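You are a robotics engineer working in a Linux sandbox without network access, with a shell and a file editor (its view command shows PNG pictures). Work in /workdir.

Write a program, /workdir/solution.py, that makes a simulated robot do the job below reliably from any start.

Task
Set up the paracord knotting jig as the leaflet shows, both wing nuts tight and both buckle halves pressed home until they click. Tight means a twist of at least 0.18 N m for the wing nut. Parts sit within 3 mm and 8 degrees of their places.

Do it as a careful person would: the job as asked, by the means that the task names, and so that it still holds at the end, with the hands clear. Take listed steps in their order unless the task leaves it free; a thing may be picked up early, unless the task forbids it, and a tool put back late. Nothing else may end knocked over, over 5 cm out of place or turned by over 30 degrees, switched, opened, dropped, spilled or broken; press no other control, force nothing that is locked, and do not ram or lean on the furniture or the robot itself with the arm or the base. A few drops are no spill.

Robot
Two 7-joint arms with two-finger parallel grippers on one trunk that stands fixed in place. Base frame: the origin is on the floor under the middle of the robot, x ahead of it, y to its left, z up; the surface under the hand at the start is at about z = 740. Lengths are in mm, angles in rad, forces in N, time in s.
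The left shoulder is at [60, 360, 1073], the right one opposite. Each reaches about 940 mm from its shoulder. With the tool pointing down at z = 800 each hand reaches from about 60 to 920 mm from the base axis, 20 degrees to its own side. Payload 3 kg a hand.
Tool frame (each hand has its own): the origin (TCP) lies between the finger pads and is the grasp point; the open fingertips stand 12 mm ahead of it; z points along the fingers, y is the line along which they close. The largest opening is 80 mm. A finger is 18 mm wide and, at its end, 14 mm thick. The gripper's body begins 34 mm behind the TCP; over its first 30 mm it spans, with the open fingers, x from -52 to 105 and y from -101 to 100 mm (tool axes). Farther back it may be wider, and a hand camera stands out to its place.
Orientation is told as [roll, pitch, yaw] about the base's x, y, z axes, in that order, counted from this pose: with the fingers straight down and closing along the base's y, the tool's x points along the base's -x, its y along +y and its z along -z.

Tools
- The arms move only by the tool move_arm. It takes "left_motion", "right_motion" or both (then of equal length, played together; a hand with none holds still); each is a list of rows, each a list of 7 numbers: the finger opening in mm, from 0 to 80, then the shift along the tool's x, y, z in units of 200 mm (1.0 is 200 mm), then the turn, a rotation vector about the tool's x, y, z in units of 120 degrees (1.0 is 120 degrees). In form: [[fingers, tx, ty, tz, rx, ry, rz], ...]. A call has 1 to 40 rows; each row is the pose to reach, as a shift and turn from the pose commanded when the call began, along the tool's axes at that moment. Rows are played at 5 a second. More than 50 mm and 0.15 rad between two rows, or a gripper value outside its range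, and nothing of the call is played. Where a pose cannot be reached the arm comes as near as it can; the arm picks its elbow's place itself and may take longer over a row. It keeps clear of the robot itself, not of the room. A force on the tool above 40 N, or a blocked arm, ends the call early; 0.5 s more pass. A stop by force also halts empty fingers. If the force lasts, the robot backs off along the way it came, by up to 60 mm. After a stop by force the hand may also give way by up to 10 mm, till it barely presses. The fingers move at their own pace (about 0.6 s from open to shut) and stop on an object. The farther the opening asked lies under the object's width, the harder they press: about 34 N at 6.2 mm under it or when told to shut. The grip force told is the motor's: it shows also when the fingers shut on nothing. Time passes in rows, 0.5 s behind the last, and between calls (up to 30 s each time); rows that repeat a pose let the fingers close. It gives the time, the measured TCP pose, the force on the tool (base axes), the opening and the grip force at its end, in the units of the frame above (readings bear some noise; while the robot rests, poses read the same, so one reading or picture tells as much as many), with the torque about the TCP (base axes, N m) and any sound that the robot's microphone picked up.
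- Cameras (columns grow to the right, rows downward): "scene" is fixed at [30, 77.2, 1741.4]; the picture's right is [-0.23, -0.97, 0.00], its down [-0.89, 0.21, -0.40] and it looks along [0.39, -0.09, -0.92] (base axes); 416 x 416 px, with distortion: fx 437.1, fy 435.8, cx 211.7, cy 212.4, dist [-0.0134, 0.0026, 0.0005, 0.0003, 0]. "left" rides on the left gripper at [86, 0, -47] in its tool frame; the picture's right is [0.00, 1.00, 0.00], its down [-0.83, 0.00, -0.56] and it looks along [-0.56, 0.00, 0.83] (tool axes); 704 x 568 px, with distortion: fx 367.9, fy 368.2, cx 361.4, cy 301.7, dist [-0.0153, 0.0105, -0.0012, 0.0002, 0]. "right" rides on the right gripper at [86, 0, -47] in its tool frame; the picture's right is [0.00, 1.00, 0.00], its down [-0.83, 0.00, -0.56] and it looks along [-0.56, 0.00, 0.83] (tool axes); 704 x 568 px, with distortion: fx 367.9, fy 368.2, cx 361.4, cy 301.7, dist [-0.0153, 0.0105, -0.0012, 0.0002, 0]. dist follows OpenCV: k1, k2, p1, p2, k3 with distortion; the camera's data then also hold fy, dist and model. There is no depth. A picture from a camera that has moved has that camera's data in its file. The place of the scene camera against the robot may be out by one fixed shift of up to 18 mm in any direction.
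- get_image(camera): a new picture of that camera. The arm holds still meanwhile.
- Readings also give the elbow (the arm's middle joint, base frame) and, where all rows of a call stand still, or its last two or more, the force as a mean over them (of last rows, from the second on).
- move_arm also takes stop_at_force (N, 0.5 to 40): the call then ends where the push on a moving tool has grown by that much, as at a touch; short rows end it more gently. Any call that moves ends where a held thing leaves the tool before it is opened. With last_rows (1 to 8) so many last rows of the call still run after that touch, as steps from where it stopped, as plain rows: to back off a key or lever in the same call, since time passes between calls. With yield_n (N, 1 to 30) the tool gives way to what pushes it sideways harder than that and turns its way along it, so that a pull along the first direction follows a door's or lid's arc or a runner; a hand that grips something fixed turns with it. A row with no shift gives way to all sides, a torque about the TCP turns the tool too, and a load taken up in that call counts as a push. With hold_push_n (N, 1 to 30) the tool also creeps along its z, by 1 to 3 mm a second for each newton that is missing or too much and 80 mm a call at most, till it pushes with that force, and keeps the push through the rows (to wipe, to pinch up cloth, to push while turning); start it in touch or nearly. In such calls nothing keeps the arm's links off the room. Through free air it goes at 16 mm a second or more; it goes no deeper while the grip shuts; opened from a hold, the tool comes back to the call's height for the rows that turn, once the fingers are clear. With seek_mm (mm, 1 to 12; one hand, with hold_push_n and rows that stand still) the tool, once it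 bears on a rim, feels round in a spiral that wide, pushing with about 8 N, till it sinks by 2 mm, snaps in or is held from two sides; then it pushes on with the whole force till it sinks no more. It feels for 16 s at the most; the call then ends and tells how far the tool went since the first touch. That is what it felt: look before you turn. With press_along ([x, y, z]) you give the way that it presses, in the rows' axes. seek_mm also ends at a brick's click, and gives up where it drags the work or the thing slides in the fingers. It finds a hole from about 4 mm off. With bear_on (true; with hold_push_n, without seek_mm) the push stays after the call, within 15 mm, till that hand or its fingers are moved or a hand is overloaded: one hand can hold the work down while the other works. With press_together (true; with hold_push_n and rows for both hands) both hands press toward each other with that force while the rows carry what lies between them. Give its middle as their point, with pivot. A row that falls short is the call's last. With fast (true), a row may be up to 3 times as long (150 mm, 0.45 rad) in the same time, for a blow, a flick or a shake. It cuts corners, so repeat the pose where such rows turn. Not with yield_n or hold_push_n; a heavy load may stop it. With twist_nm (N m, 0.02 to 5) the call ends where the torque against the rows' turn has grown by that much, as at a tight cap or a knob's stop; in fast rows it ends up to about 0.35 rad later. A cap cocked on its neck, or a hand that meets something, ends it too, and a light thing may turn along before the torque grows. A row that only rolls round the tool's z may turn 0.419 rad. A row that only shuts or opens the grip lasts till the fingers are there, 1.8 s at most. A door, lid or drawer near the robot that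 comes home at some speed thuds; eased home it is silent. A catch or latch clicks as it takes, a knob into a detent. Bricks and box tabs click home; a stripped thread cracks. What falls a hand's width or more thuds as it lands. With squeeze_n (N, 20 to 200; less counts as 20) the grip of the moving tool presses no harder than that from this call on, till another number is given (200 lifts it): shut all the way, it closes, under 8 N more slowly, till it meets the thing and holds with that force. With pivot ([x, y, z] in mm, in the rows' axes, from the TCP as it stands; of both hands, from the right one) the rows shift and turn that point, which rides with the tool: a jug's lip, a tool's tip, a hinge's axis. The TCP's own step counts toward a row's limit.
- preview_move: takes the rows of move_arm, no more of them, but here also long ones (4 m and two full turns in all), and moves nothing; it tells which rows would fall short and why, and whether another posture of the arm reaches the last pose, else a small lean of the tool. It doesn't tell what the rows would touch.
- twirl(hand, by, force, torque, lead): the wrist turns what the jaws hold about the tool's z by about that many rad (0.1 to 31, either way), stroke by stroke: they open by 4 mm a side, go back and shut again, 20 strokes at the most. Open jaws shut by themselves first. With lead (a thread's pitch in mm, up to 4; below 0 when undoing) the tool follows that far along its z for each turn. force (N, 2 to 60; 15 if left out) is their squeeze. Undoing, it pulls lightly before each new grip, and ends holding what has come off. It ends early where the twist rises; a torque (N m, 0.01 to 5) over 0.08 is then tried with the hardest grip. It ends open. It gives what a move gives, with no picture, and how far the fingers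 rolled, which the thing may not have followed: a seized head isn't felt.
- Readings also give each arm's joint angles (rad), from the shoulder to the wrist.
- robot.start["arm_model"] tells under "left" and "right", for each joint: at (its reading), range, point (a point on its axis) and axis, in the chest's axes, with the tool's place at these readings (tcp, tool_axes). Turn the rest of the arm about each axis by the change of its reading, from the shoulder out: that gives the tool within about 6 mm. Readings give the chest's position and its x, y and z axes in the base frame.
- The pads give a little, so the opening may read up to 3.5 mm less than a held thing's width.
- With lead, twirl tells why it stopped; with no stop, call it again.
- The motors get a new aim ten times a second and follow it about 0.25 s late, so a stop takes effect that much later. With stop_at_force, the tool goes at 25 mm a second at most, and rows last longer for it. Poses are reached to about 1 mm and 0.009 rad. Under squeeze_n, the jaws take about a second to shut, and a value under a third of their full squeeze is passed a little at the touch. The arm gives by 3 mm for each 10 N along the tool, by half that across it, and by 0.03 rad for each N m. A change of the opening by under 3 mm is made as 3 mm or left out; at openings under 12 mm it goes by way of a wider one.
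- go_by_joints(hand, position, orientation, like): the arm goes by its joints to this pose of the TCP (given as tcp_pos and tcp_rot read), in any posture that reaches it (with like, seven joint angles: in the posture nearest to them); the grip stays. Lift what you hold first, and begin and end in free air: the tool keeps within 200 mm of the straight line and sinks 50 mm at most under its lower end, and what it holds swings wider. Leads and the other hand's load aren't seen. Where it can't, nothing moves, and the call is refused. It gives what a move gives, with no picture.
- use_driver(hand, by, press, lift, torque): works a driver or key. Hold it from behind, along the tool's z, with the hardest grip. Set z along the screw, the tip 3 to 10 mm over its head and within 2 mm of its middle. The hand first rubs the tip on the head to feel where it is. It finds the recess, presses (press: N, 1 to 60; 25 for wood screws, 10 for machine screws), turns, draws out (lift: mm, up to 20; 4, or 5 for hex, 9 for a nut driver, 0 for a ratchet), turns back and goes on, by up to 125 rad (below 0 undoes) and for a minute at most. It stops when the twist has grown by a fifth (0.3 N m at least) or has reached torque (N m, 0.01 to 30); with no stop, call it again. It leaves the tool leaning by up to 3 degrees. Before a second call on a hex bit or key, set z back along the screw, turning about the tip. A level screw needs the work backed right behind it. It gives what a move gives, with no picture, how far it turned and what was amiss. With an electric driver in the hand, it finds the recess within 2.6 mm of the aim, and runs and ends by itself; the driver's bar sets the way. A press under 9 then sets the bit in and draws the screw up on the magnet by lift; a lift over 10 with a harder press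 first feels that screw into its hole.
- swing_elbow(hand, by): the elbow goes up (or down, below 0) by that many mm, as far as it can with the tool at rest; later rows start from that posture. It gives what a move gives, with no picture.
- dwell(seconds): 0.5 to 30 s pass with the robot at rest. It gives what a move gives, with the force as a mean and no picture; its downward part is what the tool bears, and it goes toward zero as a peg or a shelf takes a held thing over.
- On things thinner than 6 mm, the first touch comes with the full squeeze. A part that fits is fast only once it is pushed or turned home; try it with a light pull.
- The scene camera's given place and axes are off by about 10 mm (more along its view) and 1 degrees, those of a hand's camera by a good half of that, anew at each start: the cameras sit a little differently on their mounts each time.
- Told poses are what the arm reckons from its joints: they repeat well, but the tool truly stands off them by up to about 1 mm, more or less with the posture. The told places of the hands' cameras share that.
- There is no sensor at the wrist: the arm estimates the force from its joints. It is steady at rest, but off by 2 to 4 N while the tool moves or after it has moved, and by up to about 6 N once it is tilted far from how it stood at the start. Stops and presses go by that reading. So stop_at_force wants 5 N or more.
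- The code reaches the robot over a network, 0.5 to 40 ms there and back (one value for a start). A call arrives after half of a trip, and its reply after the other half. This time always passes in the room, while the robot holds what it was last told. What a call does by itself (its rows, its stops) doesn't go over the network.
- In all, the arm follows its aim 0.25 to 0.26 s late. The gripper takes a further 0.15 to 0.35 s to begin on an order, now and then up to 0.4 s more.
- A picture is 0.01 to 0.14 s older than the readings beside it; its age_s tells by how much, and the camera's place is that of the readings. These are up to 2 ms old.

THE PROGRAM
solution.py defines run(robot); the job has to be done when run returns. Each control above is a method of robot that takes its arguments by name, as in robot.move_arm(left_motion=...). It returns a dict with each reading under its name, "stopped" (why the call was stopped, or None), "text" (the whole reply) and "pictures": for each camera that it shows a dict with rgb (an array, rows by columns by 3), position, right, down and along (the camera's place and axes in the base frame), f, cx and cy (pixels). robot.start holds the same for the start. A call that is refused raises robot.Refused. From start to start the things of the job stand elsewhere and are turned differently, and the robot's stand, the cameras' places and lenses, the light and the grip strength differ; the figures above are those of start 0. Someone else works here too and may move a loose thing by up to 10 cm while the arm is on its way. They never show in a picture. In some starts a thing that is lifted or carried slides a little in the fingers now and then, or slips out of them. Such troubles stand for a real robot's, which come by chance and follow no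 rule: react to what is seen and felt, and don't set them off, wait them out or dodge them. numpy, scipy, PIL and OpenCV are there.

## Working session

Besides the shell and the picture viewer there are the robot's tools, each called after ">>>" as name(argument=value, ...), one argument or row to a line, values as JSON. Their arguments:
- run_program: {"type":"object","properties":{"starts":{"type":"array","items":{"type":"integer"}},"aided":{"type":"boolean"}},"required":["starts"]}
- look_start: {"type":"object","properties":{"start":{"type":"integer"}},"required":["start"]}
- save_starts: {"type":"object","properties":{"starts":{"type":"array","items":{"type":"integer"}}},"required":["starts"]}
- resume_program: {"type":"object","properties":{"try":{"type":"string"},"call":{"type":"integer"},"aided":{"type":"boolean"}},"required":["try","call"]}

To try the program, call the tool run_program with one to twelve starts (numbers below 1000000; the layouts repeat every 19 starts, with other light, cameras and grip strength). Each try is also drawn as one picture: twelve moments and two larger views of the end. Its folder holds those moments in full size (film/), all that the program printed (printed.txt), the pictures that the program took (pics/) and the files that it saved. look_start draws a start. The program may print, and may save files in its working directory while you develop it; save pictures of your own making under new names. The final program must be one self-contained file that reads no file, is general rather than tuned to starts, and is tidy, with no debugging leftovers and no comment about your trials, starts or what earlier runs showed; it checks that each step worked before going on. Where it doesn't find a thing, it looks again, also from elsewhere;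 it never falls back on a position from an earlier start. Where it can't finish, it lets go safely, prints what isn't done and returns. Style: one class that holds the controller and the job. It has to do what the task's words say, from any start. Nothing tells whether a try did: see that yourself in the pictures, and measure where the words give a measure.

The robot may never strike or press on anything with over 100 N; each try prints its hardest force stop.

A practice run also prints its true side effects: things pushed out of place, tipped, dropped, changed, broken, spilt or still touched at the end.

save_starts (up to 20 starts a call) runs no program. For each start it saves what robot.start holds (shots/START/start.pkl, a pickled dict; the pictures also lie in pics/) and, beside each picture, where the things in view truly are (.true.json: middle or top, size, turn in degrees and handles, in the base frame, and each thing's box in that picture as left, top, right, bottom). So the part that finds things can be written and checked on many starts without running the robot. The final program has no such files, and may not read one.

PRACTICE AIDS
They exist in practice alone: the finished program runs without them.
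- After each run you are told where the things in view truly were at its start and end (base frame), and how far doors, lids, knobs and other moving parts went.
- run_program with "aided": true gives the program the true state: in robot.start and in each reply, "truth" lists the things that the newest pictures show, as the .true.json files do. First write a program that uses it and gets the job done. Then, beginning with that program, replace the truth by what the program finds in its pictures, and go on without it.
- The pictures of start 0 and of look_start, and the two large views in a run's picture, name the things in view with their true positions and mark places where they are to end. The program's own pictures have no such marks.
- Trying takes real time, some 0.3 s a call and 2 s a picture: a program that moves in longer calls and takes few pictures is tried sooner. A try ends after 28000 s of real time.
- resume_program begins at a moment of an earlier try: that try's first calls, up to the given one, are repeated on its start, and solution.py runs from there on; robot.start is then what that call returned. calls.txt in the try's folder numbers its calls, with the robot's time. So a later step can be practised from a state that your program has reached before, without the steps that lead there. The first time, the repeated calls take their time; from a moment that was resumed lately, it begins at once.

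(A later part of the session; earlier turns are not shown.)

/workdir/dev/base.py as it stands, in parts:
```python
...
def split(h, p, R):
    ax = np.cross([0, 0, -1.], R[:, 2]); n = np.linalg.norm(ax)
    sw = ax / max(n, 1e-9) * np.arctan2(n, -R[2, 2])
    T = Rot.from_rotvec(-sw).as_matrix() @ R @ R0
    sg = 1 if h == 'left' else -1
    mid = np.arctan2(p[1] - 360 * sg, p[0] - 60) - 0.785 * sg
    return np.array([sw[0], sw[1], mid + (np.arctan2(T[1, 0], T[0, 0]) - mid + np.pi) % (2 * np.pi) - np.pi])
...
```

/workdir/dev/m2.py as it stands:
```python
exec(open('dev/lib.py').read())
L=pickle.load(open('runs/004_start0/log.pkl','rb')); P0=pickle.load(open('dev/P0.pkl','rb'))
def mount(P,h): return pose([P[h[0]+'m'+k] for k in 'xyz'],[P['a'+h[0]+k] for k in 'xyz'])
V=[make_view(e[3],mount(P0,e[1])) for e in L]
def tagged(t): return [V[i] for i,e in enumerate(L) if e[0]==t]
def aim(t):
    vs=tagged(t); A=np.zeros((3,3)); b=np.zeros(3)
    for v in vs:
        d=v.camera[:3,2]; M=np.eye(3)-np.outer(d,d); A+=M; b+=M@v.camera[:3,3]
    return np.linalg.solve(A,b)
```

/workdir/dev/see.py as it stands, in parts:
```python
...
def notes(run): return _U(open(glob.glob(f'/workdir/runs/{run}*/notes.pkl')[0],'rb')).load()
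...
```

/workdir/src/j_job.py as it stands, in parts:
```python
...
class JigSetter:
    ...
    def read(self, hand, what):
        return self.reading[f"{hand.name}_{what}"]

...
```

```bash
cd /workdir; for f in build harness x1 x2 see lib f2; do echo "#### $f"; cat dev/$f.py; done
```

```text
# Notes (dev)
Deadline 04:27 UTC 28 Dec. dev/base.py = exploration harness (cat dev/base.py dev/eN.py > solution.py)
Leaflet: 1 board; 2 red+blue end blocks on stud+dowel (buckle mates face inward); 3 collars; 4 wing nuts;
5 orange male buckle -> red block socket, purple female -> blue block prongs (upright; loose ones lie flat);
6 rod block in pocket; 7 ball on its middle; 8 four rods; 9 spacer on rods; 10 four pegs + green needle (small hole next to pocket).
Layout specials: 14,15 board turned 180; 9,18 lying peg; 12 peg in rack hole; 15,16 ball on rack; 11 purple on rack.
Board identical in all layouts (checked to 0.1mm). calibrate() in src/e_hand.py works on all 38 hands with 3 views (yaw 0, .8 + pitch .55; fingers OPEN); dev/cal19.pkl; loaded(i) gives calibrated views.
#### build
"""build.py <experiment file|final> [checkpoint.pkl] [key=value ...]"""
import sys,glob,base64,re
src=''.join(open(f).read() for f in sorted(glob.glob('/workdir/src/[a-z]_*.py')))
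if sys.argv[1]=='final':
    src=''.join(l for l in src.splitlines(True) if not l.strip().startswith('self.note(')).rstrip()+'\n'
else:
    cfg={}
    for a in sys.argv[2:]:
        if a.endswith('.pkl'): cfg['resume']=base64.b64encode(open(a,'rb').read()).decode()
        else: k,v=a.split('=',1); cfg[k]=eval(v)
    src+=f'\nCFG={cfg!r}\n'+open('/workdir/dev/harness.py').read()+open(sys.argv[1]).read()
compile(src,'solution.py','exec'); open('/workdir/solution.py','w').write(src); print(len(src.splitlines()),'lines')
#### harness

# ================================================================ dev harness
import pickle, io, base64, time, traceback
np.set_printoptions(precision=2, suppress=True, linewidth=200)
_IDS = {id(k): ('k', n) for n, k in KINDS.items()}
_IDS.update({id(w): ('w', n, i) for n, k in KINDS.items() for i, w in enumerate(k.rests)})
_IDS.update({id(s): ('s', i) for i, s in enumerate(STEPS)})
class _P(pickle.Pickler):
    def persistent_id(s, o): return _IDS.get(id(o))
class _U(pickle.Unpickler):
    def persistent_load(s, p): return KINDS[p[1]] if p[0] == 'k' else STEPS[p[1]] if p[0] == 's' else KINDS[p[1]].rests[p[2]]
class Proxy:
    def __init__(s, r, n=0): s.r, s.n, s.start, s.Refused, s.truth, s.t = r, n, r.start, r.Refused, None, 0
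    def __getattr__(s, name):
        def f(**kw):
            s.n += 1; out = getattr(s.r, name)(**kw); s.t = out.get('time_s', s.t)
            txt = out.get('text', '')
            extra = [l for l in txt.split('\n') if l and 'joints allow' not in l and not l.startswith(('time_s', 'left_', 'right_', 'chest')) and name != 'get_image']
            if extra and 'FORCE' not in ''.join(extra).replace('the force on the tool changed by as much as was asked','FORCE'): print(f'   [{s.n} {name}]', ' / '.join(extra).replace('the force on the tool changed by as much as was asked','FORCE').split('; the commanded')[0][:260])
            if out.get('truth') is not None: s.truth = out['truth']
            return out
        return f
KNOWN = ('text', 'stopped', 'time_s', 'pictures', 'truth')
class Dev(JigSetter):
    def __init__(s, robot):
        s.notes = []
        if CFG.get('resume'):
            n, st = _U(io.BytesIO(base64.b64decode(CFG['resume']))).load(); s.__dict__.update(st); s.robot = Proxy(robot, n)
        else: super().__init__(Proxy(robot))
    def checkpoint(s):
        b = io.BytesIO(); _P(b).dump((s.robot.n, {k: v for k, v in s.__dict__.items() if k not in ('robot', 'notes')}))
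        open(f'ck{s.robot.n}.pkl', 'wb').write(b.getvalue()); s.save()
    def save(s):
        with open('notes.pkl', 'wb') as f: _P(f).dump(s.notes)
    def look(s, hand):
        v = super().look(hand); v.call = s.robot.n; v.hand = hand.name
        s.notes.append(('view', v.call, hand.name, v.tool, v.told, v.camera, v.opening, s.robot.truth)); return v
    def say(s, *a): print(f'{s.robot.n:4d} {s.robot.t:6.1f}', *a, flush=True)
    def note(s, tag, *a):
        if tag in ('load', 'base', 'check', 'board'):
            s.say(tag, round(a[0], 2), a[1][:3, 3], np.degrees(turn_of(a[1])))
        elif tag == 'plan':
            p = a[0]
            if p.cost < np.inf: s.say('plan', p.part.kind.name, p.part.pose[:3, 3].round(), p.hand.name, 'cost %.2f lean %.2f' % (p.cost, p.grip.lean), 'yaw %.2f' % attitude(p.hand.side, p.part.pose @ p.turn @ p.grip.pose)[0][2])
            else: s.say('no plan')
        else: s.say(tag, *[np.round(x, 2) if isinstance(x, (float, np.ndarray, np.floating)) else x for x in a])
    def gauge_base(s, view, step):
        T = super().gauge_base(view, step); hand = s.hands[view.hand == 'right']
        s.notes.append(('fit', view.call, [(hand.held.kind.name, view.tool @ hand.held.pose), (step.base, T)])); return T
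    def state(s, hand, tag=''):
        s.say(tag, hand.name, s.tool(hand)[:3, 3], 'F', s.read(hand, 'contact_force'), 'T', s.read(hand, 'wrist_torque'), 'w', s.read(hand, 'gripper_width'), s.read(hand, 'gripper_force'))
def run(robot):
    job = Dev(robot)
    try: experiment(job)
    except Exception: print(traceback.format_exc()[-500:])
    job.save()
#### x1
def experiment(j):
    if not CFG.get('resume'):
        t=time.time(); views=j.find_board(); j.say('found',j.scene.board[:3,3],[h.mount[:3,3] for h in j.hands],round(time.time()-t))
        j.take_stock([v for v in views if v.tool[2,3]>940]); j.say('stock',' '.join(f'{p.kind.name[:3]}{p.score*100:.0f}' for p in j.loose),round(time.time()-t))
        j.checkpoint()
    for i in CFG['steps']:
        j.say('== step',i,STEPS[i].kind.name); j.do_step(STEPS[i]); j.checkpoint()
    for h in j.hands: j.park(h)
#### x2
def probe(j,step,offsets,level):
    f=j.fetch(step); h=f.hand; target=j.line_up(h,step,f.turn); R=h.board[:3,:3]; good=[]
    for o in offsets:
        T=moved(target,R@np.array([*o,0.]))
        j.settle(h,moved(T,Z*(level+3)),0.4); a=R.T@(j.tool(h)[:3,3]-target[:3,3])
        j.play(h,j.rows(h,[moved(T,Z*(level-7))],10),stop_at_force=6)
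        b=R.T@(j.tool(h)[:3,3]-target[:3,3]); j.say('probe',o,a,b,j.read(h,'contact_force'),np.degrees(turn_of(inverse(target)@j.tool(h))))
        if b[2]<level-4: good.append(o)
        j.move(h,moved(h.aim,Z*(level+3-b[2])),speed=30)
    v=j.look(h); j.gauge_load(h,v); j.gauge_base(h,v,step)
    T=moved(target,R@np.array([*np.mean(good or [(0,0)],0),0.])); j.settle(h,moved(T,Z*(level+3)),0.4)
    j.say('final',j.lower(h,T)); j.state(h)
    j.release(h); j.fitted.append(Record(kind=step.kind, pose=j.goal(step) @ f.turn, step=step)); j.rise(h,55); j.checkpoint()
def experiment(j):
    offs=[(0,0),(.5,0),(-.5,0),(0,.5),(0,-.5),(1,0),(-1,0),(0,1),(0,-1)]
    probe(j,STEPS[0],offs,29.5); probe(j,STEPS[1],offs,29.5)
#### see
"""see.py run call[:x,y,r] ... : pictures of a run (turned upright), with the fitted outlines"""
exec(open('/workdir/dev/lib.py').read()); CFG={}
exec(open('/workdir/dev/harness.py').read())
def notes(run): return _U(open(glob.glob(f'/workdir/runs/{run}*/notes.pkl')[0],'rb')).load()
def view_of(run,call,N=None):
    N=N or notes(run); n=next(n for n in N if n[0]=='view' and n[1]==call)
    V=[m[1] for m in N if m[0]=='view' and m[2]==n[2]]; f=sorted(glob.glob(f'/workdir/runs/{run}*/pics/*_{n[2]}.png'),key=lambda f:int(f.split('/')[-1].split('_')[0]))[V.index(call)-len(V)]; J=json.load(open(f[:-3]+'json')); J['rgb']=cv2.imread(f)[:,:,::-1]
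    v=make_view(J,n[4]); v.camera=n[5]; v.tool=n[3]; v.opening=n[6]; v.blockers=[(finger_cover(round(n[6])),n[3])]; v.mat=mat_colour(v.image); v.hand=n[2]
    v.fits=[(BOARD if k=='board' else BODIES[k],T) for m in N if m[0]=='fit' and m[1]==call for k,T in m[2]]
    return v
if __name__=='__main__':
    run=sys.argv[1]; N=notes(run); ims=[]
    for a in sys.argv[2:]:
        c,*z=a.split(':'); raw=c.endswith('r'); v=view_of(run,int(c.rstrip('r')),N); it=[] if raw else v.fits
        if z:
            d,r=map(float,z[0].split(',')); im=draw(v,it,apply(v.tool,(0,0,d)),r=r,z=250/r)
        else: im=draw(v,it,None,z=1)
        cv2.putText(im,a,(3,14),0,0.5,(255,255,0)); ims.append(im)
    sheet(ims,min(len(ims),4 if ims[0].shape[1]<600 else 3),'/workdir/dev/v/a.png')
#### lib
import sys,glob,pickle,json,time
sys.path.insert(0,'/workdir/dev')
from util import sheet
for _f in sorted(glob.glob('/workdir/src/[a-z]_*.py')): exec(compile(open(_f).read(),_f,'exec'))
np.set_printoptions(precision=2,suppress=True,linewidth=170)
def data(i): return pickle.load(open(glob.glob(f'/workdir/runs/00[789]_start{i}/log.pkl')[0],'rb'))
def tool_of(r,h): return pose(r[h+'_tcp_pos'],Rotation.from_euler('xyz',r[h+'_tcp_rot']).as_matrix()@TOOL_DOWN)
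def u8(im,g=0.7): return (255*(np.clip(im,0,255)/255.)**g).astype(np.uint8)
def draw(view,items,centre=None,r=80,z=3,g=0.7):
    if centre is None: c=np.array([352,284]); x0,y0,w,h=0,0,704,568
    else:
        c=project(view,np.array(centre,float)); x0,y0,w,h=int(c[0]-r),int(c[1]-r),2*r,2*r
    M=np.array([[z,0,-x0*z],[0,z,-y0*z]],float)
    im=cv2.warpAffine(u8(view.image,g),M,(int(w*z),int(h*z)),flags=cv2.INTER_CUBIC)
    for k,(b,T) in enumerate(items):
        l=outline(view,b,T)
        if l is None: continue
        for p in l.pixels: cv2.circle(im,tuple((((p-[x0,y0])*z)*8).round().astype(int)),6,[(0,255,255),(255,0,255),(255,255,0)][k%3],-1,cv2.LINE_AA,3)
    return np.ascontiguousarray(im[::-1,::-1])
def top_view(view, frame, half, scale):
    xs, ys = (np.arange(-h, h + scale / 2, scale) for h in half)
    points = apply(frame, np.dstack([*np.meshgrid(xs, ys), np.zeros((len(ys), len(xs)))]))
    return sample(view.image, project(view, points)), points
def ortho(view,F,half,sc=0.15,tick=5,g=0.6):
    im,_=top_view(view,F,half,sc); im=np.ascontiguousarray(u8(im,g)[::-1]); ov=im.copy()
    for ax in (0,1):
        for t in range(-int(half[ax]//tick)*tick,int(half[ax])+1,tick):
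            c=(255,255,0) if t==0 else (0,255,255)
            if ax==0: p=int(round((t+half[0])/sc)); cv2.line(ov,(p,0),(p,9999),c,1); cv2.putText(im,str(t),(p-8,im.shape[0]-3),0,0.33,(255,255,255)) if t%(2*tick)==0 else 0
            else: p=int(round((half[1]-t)/sc)); cv2.line(ov,(0,p),(9999,p),c,1); cv2.putText(im,str(t),(0,p+3),0,0.33,(255,255,255)) if t%(2*tick)==0 else 0
    return cv2.addWeighted(im,0.8,ov,0.2,0)
from scipy.spatial import cKDTree
def icp(P,free,build,reaches=(4,3,2,1.5,1.5),prior={},quiet=False):
    """build(P)->list of (view,body,T); generic parameter fit (dev only)."""
    P=dict(P); P0=dict(P)
    for reach in reaches:
        items=build(P); meas=[]
        for v,b,T in items:
            l=outline(v,b,T)
            if l is None: meas.append(None); continue
            o,s=find_edges(v,l,reach); meas.append((l,o,s))
        J=[]
        for k in free:
            h=0.002 if k.startswith('a') else 0.1
            Q=dict(P); Q[k]+=h; col=[]
            for (v,b,T),m in zip(build(Q),meas):
                if m is None: continue
                l=m[0]; px=project(v,apply(T,b.points)); 
                # match: same orientation, nearest in 3D
                b3=np.hstack([apply(T,b.points),b.along@T[:3,:3].T*0]); 
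                tg=unit(project(v,apply(T,b.points+0.5*b.along))-px)
                key=lambda p,t: np.hstack([p,3*np.column_stack([t[:,0]**2-t[:,1]**2,2*t[:,0]*t[:,1]])])
                d,i=cKDTree(key(b3[:,:3],tg)).query(key(l.points,l.tangent))
                n=tg[i][:,::-1]*[1,-1]; n*=np.sign((n*l.normal).sum(1))[:,None]
                col.append(np.where(d<2,((px[i]-l.pixels)*n).sum(1)/h,0))
            J.append(np.concatenate(col))
        J=np.array(J).T
        o=np.concatenate([m[1] for m in meas if m]); s=np.concatenate([m[2] for m in meas if m]); w=np.concatenate([m[0].weight for m in meas if m])
        sig=np.array([prior.get(k,0.05 if k.startswith('a') else 5.) for k in free]); dr=np.array([P[k]-P0[k] for k in free])
        st=np.zeros(len(free))
        for wd in (2,1.3,1):
            t=w*edge_trust(o-J@st,s,reach*wd); A=J.T*t@J+np.diag(1/sig**2)
            st=np.linalg.solve(A,J.T@(t*o)-dr/sig**2)
        for k,d in zip(free,st): P[k]+=d
    r=o-J@st; sd=np.sqrt(np.diag(np.linalg.inv(A)))
    if not quiet: print('rms',np.sqrt(np.average(r**2,weights=t)).round(3),'trust',(t.sum()/w.sum()).round(2),' '.join(f'{k}={P[k]:.4f}' if k.startswith('a') else f'{k}={P[k]:.2f}±{e:.2f}' for k,e in zip(free,sd)))
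    return P
NOM=pose((86,0,-47),np.array([[0,1,0],[-0.8268,0,-0.5624],[-0.5624,0,0.8268]]).T); NOM=pose(NOM[:3,3],turn_of(NOM))
def shots_of(D,h):
    """views with rigid tool poses (old datasets had unsettled readings)"""
    E=[e for e in D if e[1]==h]; vs=[make_view(e[3],told_pose(e[3])) for e in E]
    off=np.mean([(v.told@inverse(NOM))[:3,3]-e[2][h+'_tcp_pos'] for v,e in zip(vs,E)],0)
    for v,e in zip(vs,E):
        v.told=moved(v.told,-off); v.camera=v.told; v.tool=v.told@inverse(NOM); v.w=e[2][h+'_gripper_width']; v.tag=e[0]
        v.truth=(e[4]['things'] if isinstance(e[4],dict) else e[4]) if len(e)>4 else None
    return vs
def truth_of(D):
    out=[]
    for e in D:
        for t in (e[4]['things'] if isinstance(e[4],dict) else e[4]):
            if not any(o['name']==t['name'] and norm(np.array(o['centre'])-t['centre'])<3 for o in out): out.append(t)
    return out
def loaded(i):
    C=pickle.load(open('/workdir/dev/cal19.pkl','rb')); D=data(i); out=[]
    for h in ('left','right'):
        for v in shots_of(D,h):
            v.camera=v.told@C[i,h][0]; v.hand=h; v.opening=v.w; v.blockers=[(finger_cover(v.w),v.tool)]; v.board=C[i,h][1]; v.mat=mat_colour(v.image); out.append(v)
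    return out,truth_of(D)
#### f2
exec(open('dev/f1.py').read().split("if __name__")[0])
NAMES={'red end block':'red block','blue end block':'blue block','nylon collar':'collar','rod block':'rod block','knotting rod':'rod','cord peg':'peg','core ball':'ball','rod spacer':'spacer','lacing fid':'fid','pronged buckle':'orange buckle','socket buckle':'purple buckle','wing nut':'wing nut'}
ORDER=['red block','blue block','rod block','spacer','ball','collar','orange buckle','purple buckle','peg','fid','rod','wing nut']
RL=pickle.load(open('dev/racks.pkl','rb'))
def survey(i):
    vs,tr=scene(i); B=vs[0].board; racks,Lf=RL[i]
    sv=[v for v in vs if v.tag in('over','survey')]
    for v in sv: v.blockers.append((LEAFLET,Lf))
    g=make_grid(B[:2,3]-(300,490),B[:2,3]+(290,470),2)
    M,half=find_mat(sv,make_grid(B[:2,3]-(450,650),B[:2,3]+(450,650),4),740)
    sc=Record(board=B,racks=racks,mat=M,mat_half=half,leaflet=Lf)
    region=inside(M,half+70,g.places)&~inside(Lf@pose((90,0,0)),(90,212),g.places)
    ch=[]
    for n in ORDER: ch+=find_parts(sv,KINDS[n],KINDS[n].count,g,sc,region,ch)
    return sv,tr,sc,ch
def mid(c): return apply(c.pose@inverse(c.way.pose),(0,0,c.way.size[2]/2))
if __name__=='__main__':
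  for i in map(int,sys.argv[1:]):
    t0=time.time(); sv,tr,sc,ch=survey(i); line=[]
    for n in KINDS:
        T=[np.array(t['centre']) for t in tr if NAMES.get(t['name'])==n]; out=[]; mine=[c for c in ch if c.kind.name==n]
        for c in mine:
            d=min([norm(t-mid(c)) for t in T],default=None)
            out.append(f"{int(c.score*100)}{'' if c.way.upright else 'L'}{'' if d is None else '' if d<3 else 'x' if d>12 else '~'}")
        line.append(n[:3]+' '+','.join(out)+' MISSING'*(KINDS[n].count-len(mine)))
    print(i,'|'.join(line),round(time.time()-t0),flush=True)
    pickle.dump((sc,[(c.kind.name,c.score,c.pose,c.way.upright) for c in ch]),open(f'dev/v/F{i}.pkl','wb'))
```

View /workdir/start0/pics/000_scene.png

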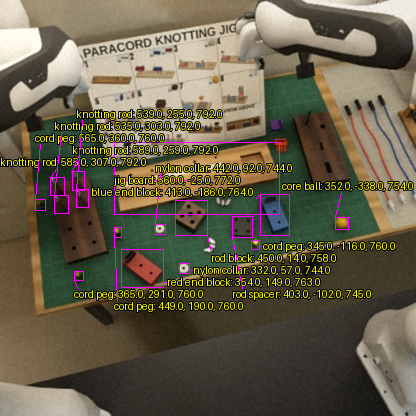

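```bash
cd /workdir && cat runs/013_start0/printed.txt | cut -c1-200 | head -230; ls runs/013_start0 runs/012_start0
```

```text
 148    0.0 == step 2 collar
 148    0.0 plan collar [332.  57. 740.] left cost 1.31 lean 0.00 yaw -0.26
 159  216.5 load 0.56 [-2.15  0.07  0.5 ] [-0.2  -0.18  0.01]
 159  216.5 board 0.79 [1.56 0.19 0.  ] [0.   0.   0.14]
 159  216.5 base 0.76 [ 0.1   0.06 -0.19] [0.   0.   0.02]
 163  221.9 lower 16.28 [ -0.13   0.65 -16.29]
   [164 move_arm] the left tool went since the first touch: [-0.8, -0.2, 0.0] / stopped in row 3 (left hand): it sank and bears again, or is held from two sides
 164  229.9 feel -1.02 [-0.65 -1.07  1.02]
 166  231.9 == step 3 collar
 166  231.9 plan collar [443.  92. 740.] right cost 1.95 lean 0.00 yaw 0.79
 178  252.7 load 0.57 [-1.8  -0.07  0.58] [0.02 0.26 0.01]
 178  252.7 board 0.72 [-0.22 -0.76  0.  ] [0.   0.   0.47]
 178  252.7 base 0.65 [-0.14  0.32 -0.26] [ 0.    0.   -0.06]
 181  258.0 lower -0.82 [-0.65  0.34  0.82]
 183  260.2 == step 8 rod block
 183  260.2 plan rod block [450.  14. 740.] right cost 4.26 lean 0.35 yaw 0.77
 192  272.9 load 0.71 [-0.37 -0.15 -0.5 ] [-0.19 -0.24 -0.17]
 192  272.9 board 0.64 [-0.14 -1.68  0.  ] [0.   0.   0.11]
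 192  272.9 base 0.64 [-0.01  0.   -0.02] [0. 0. 0.]
 196  278.2 lower 9.59 [-3.65 -0.7  -8.87]
   [197 move_arm] the right tool went since the first touch: [-1.9, -0.4, -13.7] / stopped in row 3 (right hand): it sank and bears again, or is held from two sides
 197  282.9 feel -4.21 [1.66 1.53 3.88]
 199  284.9 == step 9 ball
 199  284.9 plan ball [ 354. -339.  740.] right cost 0.54 lean 0.00 yaw -0.00
 208  298.9 load 0.81 [ 1.07 -0.12 -0.79] [0.01 0.08 0.  ]
 208  298.9 board 0.7 [1.03 0.23 0.  ] [ 0.    0.   -0.11]
 208  298.9 base 0.14 [ 0.27 -0.36  0.18] [0.   0.   0.17]
 211  303.1 lower -3.3 [-0.05  0.42  3.3 ]
 213  305.4 == step 10 rod
 213  305.4 plan rod [589. 260. 745.] left cost 0.82 lean 0.00 yaw -0.79
 226  326.3 load 0.68 [-1.3   0.04  2.33] [ 0.08 -2.15  0.  ]
 226  326.3 board 0.76 [-0.48  0.71  0.  ] [ 0.    0.   -0.31]
 226  326.3 base 0.3 [-1.05  0.21 -0.46] [ 0.    0.   -0.92]
 230  332.1 lower 20.06 [  0.07  -0.65 -20.07]
   [231 move_arm] the left tool went since the first touch: [2.5, 2.2, -1.4]
 231  349.2 feel 18.46 [ -1.69   2.2  -18.53]
   [232 move_arm] the left tool went since the first touch: [1.6, 0.8, -1.4]
 232  365.9 feel 17.16 [ -3.26   3.45 -17.28]
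 235  368.3 load 0.65 [-0.58  0.01 -2.1 ] [0.34 4.27 0.  ]
 235  368.3 board 0.75 [-0.   -0.06  0.  ] [ 0.    0.   -0.01]
 235  368.3 base 0.37 [1.19 0.02 0.06] [0.   0.   0.04]
 239  375.5 lower -0.54 [-0.37  0.03  0.56]
 241  377.6 == step 11 rod
 241  377.6 plan rod [585. 308. 745.] left cost 1.09 lean 0.00 yaw -0.00
 251  395.4 load 0.55 [-1.37  0.06 -0.22] [ 0.03 -0.59  0.  ]
 251  395.4 board 0.83 [-0.01 -0.44  0.  ] [ 0.    0.   -0.05]
 251  395.4 base 0.29 [-0.84  1.06 -0.13] [ 0.    0.   -0.01]
 255  400.8 lower 22.28 [  0.98  -0.51 -22.28]
   [256 move_arm] the left tool went since the first touch: [-1.4, -1.5, -1.1]
 256  419.3 feel 0.88 [-1.64 -1.03 -0.9 ]
 258  421.9 == step 12 rod
 258  421.9 plan rod [536. 303. 745.] left cost 0.85 lean 0.00 yaw -0.79
 268  439.1 load 0.68 [-0.72  0.05  0.51] [-0.06 -1.92  0.  ]
 268  439.1 board 0.8 [-0.07  0.43  0.  ] [0.   0.   0.02]
 268  439.1 base 0.27 [-0.39  0.06 -0.16] [ 0.    0.   -0.58]
 272  446.1 lower 1.53 [-0.44 -0.35 -1.54]
 274  448.4 == step 13 rod
 274  448.4 plan rod [540. 256. 745.] left cost 2.62 lean 0.00 yaw -0.00
 284  465.9 load 0.52 [-1.14  0.04  0.29] [ 0.04 -1.48  0.  ]
 284  465.9 board 0.86 [-0.17 -0.75  0.  ] [0.   0.   0.08]
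 284  465.9 base 0.48 [-0.33  0.04 -0.06] [ 0.    0.   -0.08]
 287  471.5 lower 1.64 [-0.01  0.21 -1.64]
 289  473.7 == step 14 spacer
 289  473.7 plan spacer [ 404. -103.  740.] right cost 1.30 lean 0.00 yaw -0.28
 302  493.7 load 0.85 [-0.2  -0.12 -0.32] [-0.19  0.11 -0.25]
 302  493.7 board 0.83 [0.67 0.09 0.  ] [0.   0.   0.29]
 302  493.7 base 0.34 [-1.31  1.35 -0.16] [ 0.    0.   -0.05]
 305  498.7 lower -0.59 [-1.24  0.23  0.59]
 307  500.7 == step 15 peg
 307  500.7 plan peg [365. 291. 740.] left cost 0.22 lean 0.00 yaw -0.00
 318  518.1 load 0.59 [-0.37  0.03 -0.  ] [ 0.12 -1.01 -0.01]
 318  518.1 board 0.87 [-0.65  0.97  0.  ] [ 0.    0.   -0.36]
 318  518.1 base 0.87 [ 0.03 -0.03  0.04] [ 0.    0.   -0.01]
 322  523.5 lower 13.59 [ -0.05  -0.34 -13.59]
   [323 move_arm] the left tool went since the first touch: [2.2, -0.8, -2.3]
 323  540.6 feel 11.19 [ -3.08  -1.26 -11.25]
   [324 move_arm] the left tool went since the first touch: [1.9, 0.2, -8.5] / stopped in row 3 (left hand): it sank and bears again, or is held from two sides
 324  547.8 feel 2.79 [-5.43 -0.79 -2.89]
 326  550.0 == step 16 peg
 326  550.0 plan peg [565. 361. 740.] left cost 0.47 lean 0.00 yaw -1.57
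 335  566.2 load 0.57 [-0.51 -0.03 -0.08] [ 0.48 -1.31 -0.01]
 335  566.2 board 0.86 [0.01 0.43 0.  ] [0.   0.   0.17]
 335  566.2 base 0.87 [ 0.17  0.02 -0.02] [0.   0.   0.01]
 339  571.7 lower 13.69 [  0.17  -0.37 -13.69]
   [340 move_arm] the left tool went since the first touch: [2.4, 2.2, -2.3]
 340  588.8 feel 11.19 [ -2.41   2.08 -11.23]
   [341 move_arm] the left tool went since the first touch: [2.1, -0.5, -0.8]
 341  605.5 feel 10.29 [ -4.43   1.56 -10.38]
 344  607.9 load 0.46 [-4.73 -0.44  0.82] [ 0.44 18.55  0.  ]
 344  607.9 board 0.87 [-0.32 -0.64  0.  ] [ 0.    0.   -0.17]
 344  607.9 base 0.86 [ 0.11  0.02 -0.03] [0.   0.   0.01]
 347  612.3 lower 12.61 [ -3.87   1.03 -11.99]
   [348 move_arm] the left tool went since the first touch: [0.6, -1.9, 0.0]
 348  629.4 feel 12.51 [ -4.6   -1.28 -11.69]
   [349 move_arm] the left tool went since the first touch: [0.6, -0.8, 0.0]
 349  646.1 feel 12.31 [ -5.21  -2.09 -11.31]
 352  648.5 load 0.5 [ 1.12  0.45 -0.94] [-0.01  1.32 -0.04]
 352  648.5 board 0.86 [0.51 0.55 0.  ] [ 0.    0.   -0.02]
 352  648.5 base 0.88 [ 0.14 -0.07  0.06] [ 0.  0. -0.]
 355  652.8 lower 13.16 [ -3.8   -0.08 -12.61]
   [356 move_arm] the left tool went since the first touch: [2.5, -0.7, -5.2]
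 356  669.9 feel 7.56 [-4.76 -0.78 -6.39]
   [357 move_arm] the left tool went since the first touch: [-2.8, 1.1, -0.3]
 357  687.4 feel -1.14 [0.75 0.2  0.95]
 359  690.0 == step 17 peg
 359  690.0 plan peg [ 345. -117.  740.] right cost 0.34 lean 0.00 yaw -0.00
 372  713.6 load 0.52 [-0.44  0.13 -0.03] [-0.8  -1.09  0.01]
 372  713.6 board 0.63 [0.87 0.13 0.  ] [0.   0.   0.48]
 372  713.6 base 0.87 [-0.34 -0.38  0.56] [ 0.    0.   -0.01]
 375  717.9 lower 13.75 [ -0.03   0.14 -13.76]
   [376 move_arm] the right tool went since the first touch: [1.5, 1.5, -15.0] / stopped in row 3 (right hand): it sank and bears again, or is held from two sides
 376  728.2 feel -1.85 [-2.84  1.43  1.77]
 378  730.4 == step 18 peg
 378  730.4 plan peg [449. 190. 740.] left cost 0.69 lean 0.00 yaw -1.31
 391  754.4 load 0.54 [-0.66  0.11  0.22] [-0.48 -1.56 -0.  ]
 391  754.4 board 0.87 [-0.66 -0.99  0.  ] [ 0.    0.   -0.45]
 391  754.4 base 0.87 [-0.05 -0.08  0.1 ] [ 0.    0.   -0.01]
 395  759.6 lower 13.62 [  0.67  -0.77 -13.6 ]
   [396 move_arm] the left tool went since the first touch: [2.0, -0.3, -14.1] / stopped in row 3 (left hand): it sank and bears again, or is held from two sides
 396  766.0 feel -0.48 [-1.91 -0.57  0.43]
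 398  768.2 == step 19 fid
 398  768.2 plan fid [ 646. -345.  745.] right cost 1.11 lean 0.00 yaw -0.00
 411  793.5 load 0.63 [-11.64   0.22   6.69] [ 0.36  6.73 -0.09]
 411  793.5 board 0.61 [ 1.4  -0.51  0.  ] [0.   0.   0.25]
 411  793.5 base 0.72 [-0.01 -0.53 -0.55] [ 0.    0.   -0.01]
 415  799.0 lower 9.95 [-0.81 -0.21 -9.93]
   [416 move_arm] the right tool went since the first touch: [-3.9, -3.1, -13.8] / stopped in row 3 (right hand): it sank and bears again, or is held from two sides
 416  806.9 feel -4.05 [-3.84  0.18  4.53]
runs/012_start0:
calls.txt
ck148.pkl
ck88.pkl
film
film.png
notes.pkl
pics
printed.txt
solution.py

runs/013_start0:
calls.txt
ck166.pkl
ck183.pkl
ck199.pkl
ck213.pkl
ck241.pkl
ck258.pkl
ck274.pkl
ck289.pkl
ck307.pkl
ck326.pkl
ck359.pkl
ck378.pkl
ck398.pkl
ck418.pkl
film
film.png
notes.pkl
pics
printed.txt
solution.py
```

```bash
cd /workdir && export OMP_NUM_THREADS=1 OPENBLAS_NUM_THREADS=1 && python dev/see.py 013 318r:22,70 318:22,70 372r:22,70 372:22,70 268r:50,70 268:50,70 411r:35,70 411:35,70
```

```text
(no output)
```

View /workdir/dev/v/a.png

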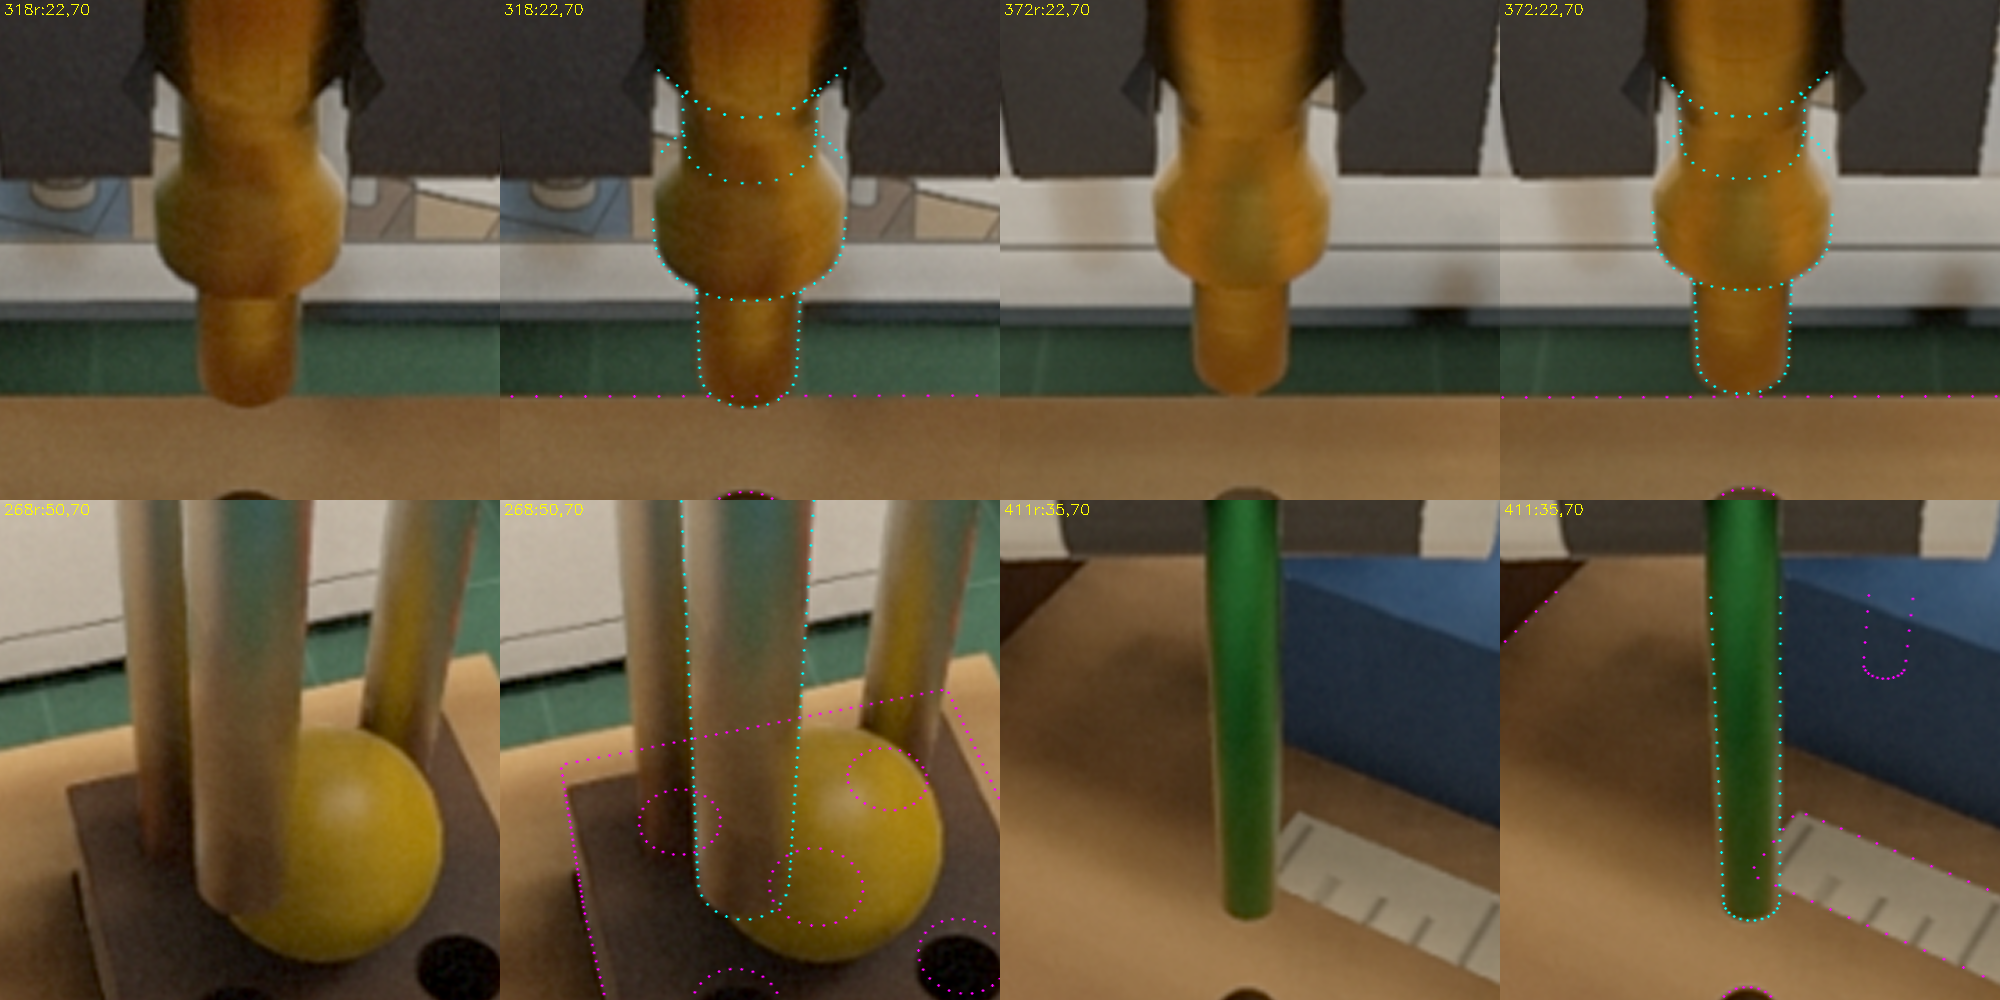

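```bash
cd /workdir && export OMP_NUM_THREADS=1 OPENBLAS_NUM_THREADS=1 && cat > dev/m5.py <<'E'
exec(open('/workdir/dev/see.py').read().split("if __name__")[0])
N=notes('013')
for n in N:
    if n[0]=='view':
        f=[m for m in N if m[0]=='fit' and m[1]==n[1]]
        print(n[1],n[2],'w %.2f'%n[6],n[3][:3,3].round(1),f[0][2][0][0] if f else '')
E
python dev/m5.py; cat dev/m3.py | head -60; sed -n 1,400p runs/013_start0/calls.txt | tail -30 | cut -c1-160
```

```text
152 left w 32.20 [332.4  56.2 823.1] 
159 left w 20.70 [539.2 149.8 838.7] collar
170 right w 31.70 [442.8  92.9 824.3] 
178 right w 20.70 [540.6 -98.2 837.8] collar
185 right w 65.50 [450.2  13.4 839. ] 
192 right w 55.90 [ 561.3 -176.1  809. ] rod block
201 right w 38.90 [ 353.4 -339.6  826.8] 
208 right w 27.40 [ 560.9 -175.6  823.4] ball
217 left w 19.60 [588.9 259.8 889.7] 
226 left w 9.20 [ 574.7 -162.   882.6] rod
235 left w 9.20 [ 573.1 -158.6  879.5] rod
243 left w 20.20 [584.8 308.  890.3] 
251 left w 9.20 [ 574.1 -190.8  881.2] rod
260 left w 20.20 [522.  303.4 889.4] 
268 left w 9.20 [ 546.4 -162.2  883. ] rod
276 left w 20.20 [538.8 255.3 890.6] 
284 left w 9.20 [ 546.3 -191.2  883.9] rod
293 right w 60.50 [ 405.  -102.7  823.5] 
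302 right w 49.00 [ 558.7 -177.   888.3] spacer
311 left w 24.20 [366.1 291.1 845.1] 
318 left w 12.90 [595.9 134.4 814.9] peg
328 left w 23.90 [565.3 361.  844.6] 
335 left w 13.10 [597.3  79.5 815.1] peg
344 left w 13.10 [595.5  80.1 810.9] peg
352 left w 13.10 [589.1  79.6 810.6] peg
363 right w 24.20 [ 343.1 -117.3  843.6] 
372 right w 12.90 [597.9  23.5 814.9] peg
382 left w 23.90 [449.  190.1 845.5] 
391 left w 12.90 [598.9 -30.9 814.3] peg
402 right w 16.10 [ 644.9 -345.2  869.3] 
411 right w 5.30 [597.1 -86.8 835.3] fid
exec(open('dev/m2.py').read())
def sym(a): return (-a,a)
def prongs(x,z0,z1,P): return [box((x-P['pt'],x+P['pt']),(k*P['ps']-w,k*P['ps']+w),(z0,z1)) for k,w in ((-1,P['pw']),(0,P['pm']),(1,P['pw']))]
def blue(P): return shape([box(sym(P['L']),sym(P['W']),(0,P['H'])),box((P['mx']-P['bt'],P['mx']+P['bt']),sym(P['bw']),(P['H'],P['bh']))]+prongs(P['mx'],P['bh'],P['top'],P),[circle(P[k],0,P['H'],P['hr']) for k in ('h0','h1')],1)
def red(P): return shape([box(sym(P['L']),sym(P['W']),(0,P['H'])),box((P['mx']-P['bt'],P['mx']+P['bt']),sym(P['bw']),(P['H'],P['top']))],[circle(P[k],0,P['H'],P['hr']) for k in ('h0','h1')]+[rectangle(P['mx'],0,P['top'],P['st'],P['sw'])],1)
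def loop(P): return [box(sym(P['lt']),(s*P['li'],s*P['W']),(P['b1'],P['l1'])) for s in (1,-1)]+[box(sym(P['tt']),sym(P['W']),(P['l1'],P['top']))]
def orange(P): return shape([box(sym(P['T']),sym(P['W']),(P['b0'],P['b1']))]+prongs(0,0,P['b0'],P)+loop(P),[],1)
def purple(P): return shape([box(sym(P['T']),sym(P['W']),(0,P['b1']))]+loop(P),[],1)
def nut(P):
    w=[(P['r']-.5,P['z0']),(P['r1'],P['z1']),(P['r2'],P['z2']),(P['r3'],P['z3']),(P['r']-.5,P['z4'])]
    return shape([lathe([(0,P['r']),(P['h'],P['r'])])]+[np.array([(t,s*r,z) for r,z in w for t in sym(P['t'])]) for s in (1,-1)],[],1)
def peg(P): return shape([lathe([(0,P['r0']),(P['z0'],P['r0'])]),lathe([(P['z0'],P['r']),(P['z1'],P['r']),(P['z2'],P['rw'])]),lathe([(P['z2'],P['rw']),(P['z3'],P['rw'])]),lathe([(P['z3'],P['rw']),(P['z4'],P['r']),(P['z5'],P['r']),(P['top'],P['rt'])])],[],1)
def block(P): return shape([box(sym(P['L']),sym(P['L']),(0,P['H']))],[circle(i*P['s'],j*P['s'],P['H'],P['hr']) for i in (1,-1) for j in (1,-1)]+([circle(0,0,P['H'],P['cr'])] if 'cr' in P else []),1)
def collar(P): return shape([lathe([(0,P['r']),(P['H'],P['r'])])],[circle(0,0,P['H'],P['hr'])],1)
def ball(P): return shape([lathe([(P['r']*(1-np.cos(a)),P['r']*np.sin(a)+1e-3) for a in np.linspace(0,np.pi,13)])],[],1)
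def fid(P): return shape([lathe([(15,P['r']),(P['z1'],P['r']),(P['top'],P['rt'])])],[],1)
def rod(P): return shape([lathe([(15,P['r']),(P['z1'],P['r'])]),lathe([(P['z1'],P['rt']),(P['top'],P['rt'])])],[],1)
def T_up(P): return flat(P['x'],P['y'],P['z'],P['ay'])
def T_side(P): return flat(P['x'],P['y'],P['z'],P['ay'])@pose(turn=Y*(np.pi/2+P.get('ap',0)))@pose(turn=Z*P.get('ar',0))
jobs={
'blue':(blue,T_up,['blue'],dict(x=413,y=-186,z=740,ay=.07,L=44,W=20,H=26,mx=34,bt=5,bw=15,bh=30,top=48,pt=2.5,ps=9,pw=2.2,pm=2,h0=0,h1=-30,hr=3.6)),
'red':(red,T_up,['red'],dict(x=354,y=149,z=740,ay=.70,L=44,W=20,H=26,mx=34,bt=5.5,bw=15,top=46,st=6,sw=23,h0=0,h1=-30,hr=3.6)),
'orange':(orange,T_side,['orange','purple'],dict(x=583.5,y=-261.5,z=745.5,ay=-.2,T=5.5,W=15,b0=17,b1=28,l1=33.5,top=38,lt=4,li=11.5,tt=4,pt=2.5,ps=9,pw=2.2,pm=2)),
'purple':(purple,T_side,['purple','orange'],dict(x=667,y=-260,z=745.5,ay=-1.67,T=5.5,W=15,b1=23,l1=29,top=33,lt=4,li=11.5,tt=4)),
'nut':(nut,T_side,['nut'],dict(x=466.5,y=-70.6,z=747.5,ay=-.39,ap=0,ar=0,r=7.5,h=11,t=1.5,z0=3,r1=14.8,z1=6.5,r2=17.5,z2=19.5,r3=12.5,z3=20.5,z4=11)),
'nut2':(nut,T_side,['nut2'],dict(x=367,y=-26,z=747.5,ay=.98,ap=0,ar=0,r=7.5,h=11,t=1.5,z0=3,r1=14.8,z1=6.5,r2=17.5,z2=19.5,r3=12.5,z3=20.5,z4=11)),
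'peg':(peg,T_up,['peg','spacer'],dict(x=345,y=-116,z=740,ay=0,r0=4,z0=14,r=7,z1=19,z2=22,rw=4.6,z3=28,z4=31,z5=38,top=40,rt=5)),
'block':(block,T_up,['block'],dict(x=450,y=14,z=740,ay=-2.37,L=28,H=36,s=15,hr=5.4,cr=6)),
'spacer':(block,T_up,['spacer'],dict(x=403,y=-102,z=740,ay=-.28,L=25,H=10,s=15,hr=3.6)),
'collar':(collar,T_up,['collar'],dict(x=442,y=92,z=740,ay=0,r=11,H=9,hr=3.5)),
'ball':(ball,T_up,['ball'],dict(x=352,y=-338,z=740,ay=0,r=14.5)),
'fid':(fid,T_up,['fid'],dict(x=629,y=-347,z=745,ay=0,r=3,z1=65,top=79,rt=.6)),
'rod':(rod,T_up,['rod'],dict(x=535,y=303,z=745,ay=0,r=5,z1=86,top=95,rt=3)),
}
ims=[]
for name in sys.argv[1:]:
    f,Tf,tags,P=jobs[name]; vs=[v for t in tags for v in tagged(t)]
    # coarse
    b=f(P); r=sweep(vs[1],b,[Tf(dict(P,ay=P['ay']+d)) for d in np.arange(-.3,.31,.05)] if name not in('peg','collar','ball','fid','rod') else [Tf(P)],14)
    T=r[0][1]; P['x'],P['y']=T[:2,3]
    if name not in('peg','collar','ball','fid','rod'): P['ay']+=wrap(turn_of(T@inverse(Tf(P)))[2])
    build=lambda P:[(v,b,Tf(P)) for b in [f(P)] for v in vs]
    P=icp(P,['x','y','ay'],build,(5,3),quiet=True)
    print(name,end=' '); P=icp(P,[k for k in P if k!='z'],build,(4,3,2,2,1.5),prior={k:1.5 for k in P if k[0]!='a'})
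    b=f(P); c=apply(Tf(P),b.points.mean(0)); s=np.ptp(b.points,axis=0).max()
    ims+=[draw(v,[(b,Tf(P))],c,r=(rr:=int(.72*s*368/norm(c-v.camera[:3,3]))),z=190/rr,g=0.55) for v in vs[:3]]
sheet(ims,3,'dev/v/a.png')
371 713.6 s move_arm
372 713.6 s get_image
373 715.4 s move_arm
374 716.5 s move_arm
375 717.9 s move_arm
376 728.2 s move_arm
377 729.3 s move_arm
378 730.4 s move_arm
379 736.1 s move_arm
380 738.5 s go_by_joints
381 741.7 s move_arm
382 741.7 s get_image
383 743.5 s move_arm
384 744.6 s move_arm
385 745.7 s move_arm
386 747.6 s move_arm
387 748.7 s move_arm
388 749.9 s move_arm
389 750.8 s move_arm
390 754.4 s move_arm
391 754.4 s get_image
392 756.1 s move_arm
393 757.2 s move_arm
394 758.3 s move_arm
395 759.6 s move_arm
396 766.0 s move_arm
397 767.1 s move_arm
398 768.2 s move_arm
399 772.9 s move_arm
400 774.2 s go_by_joints
```

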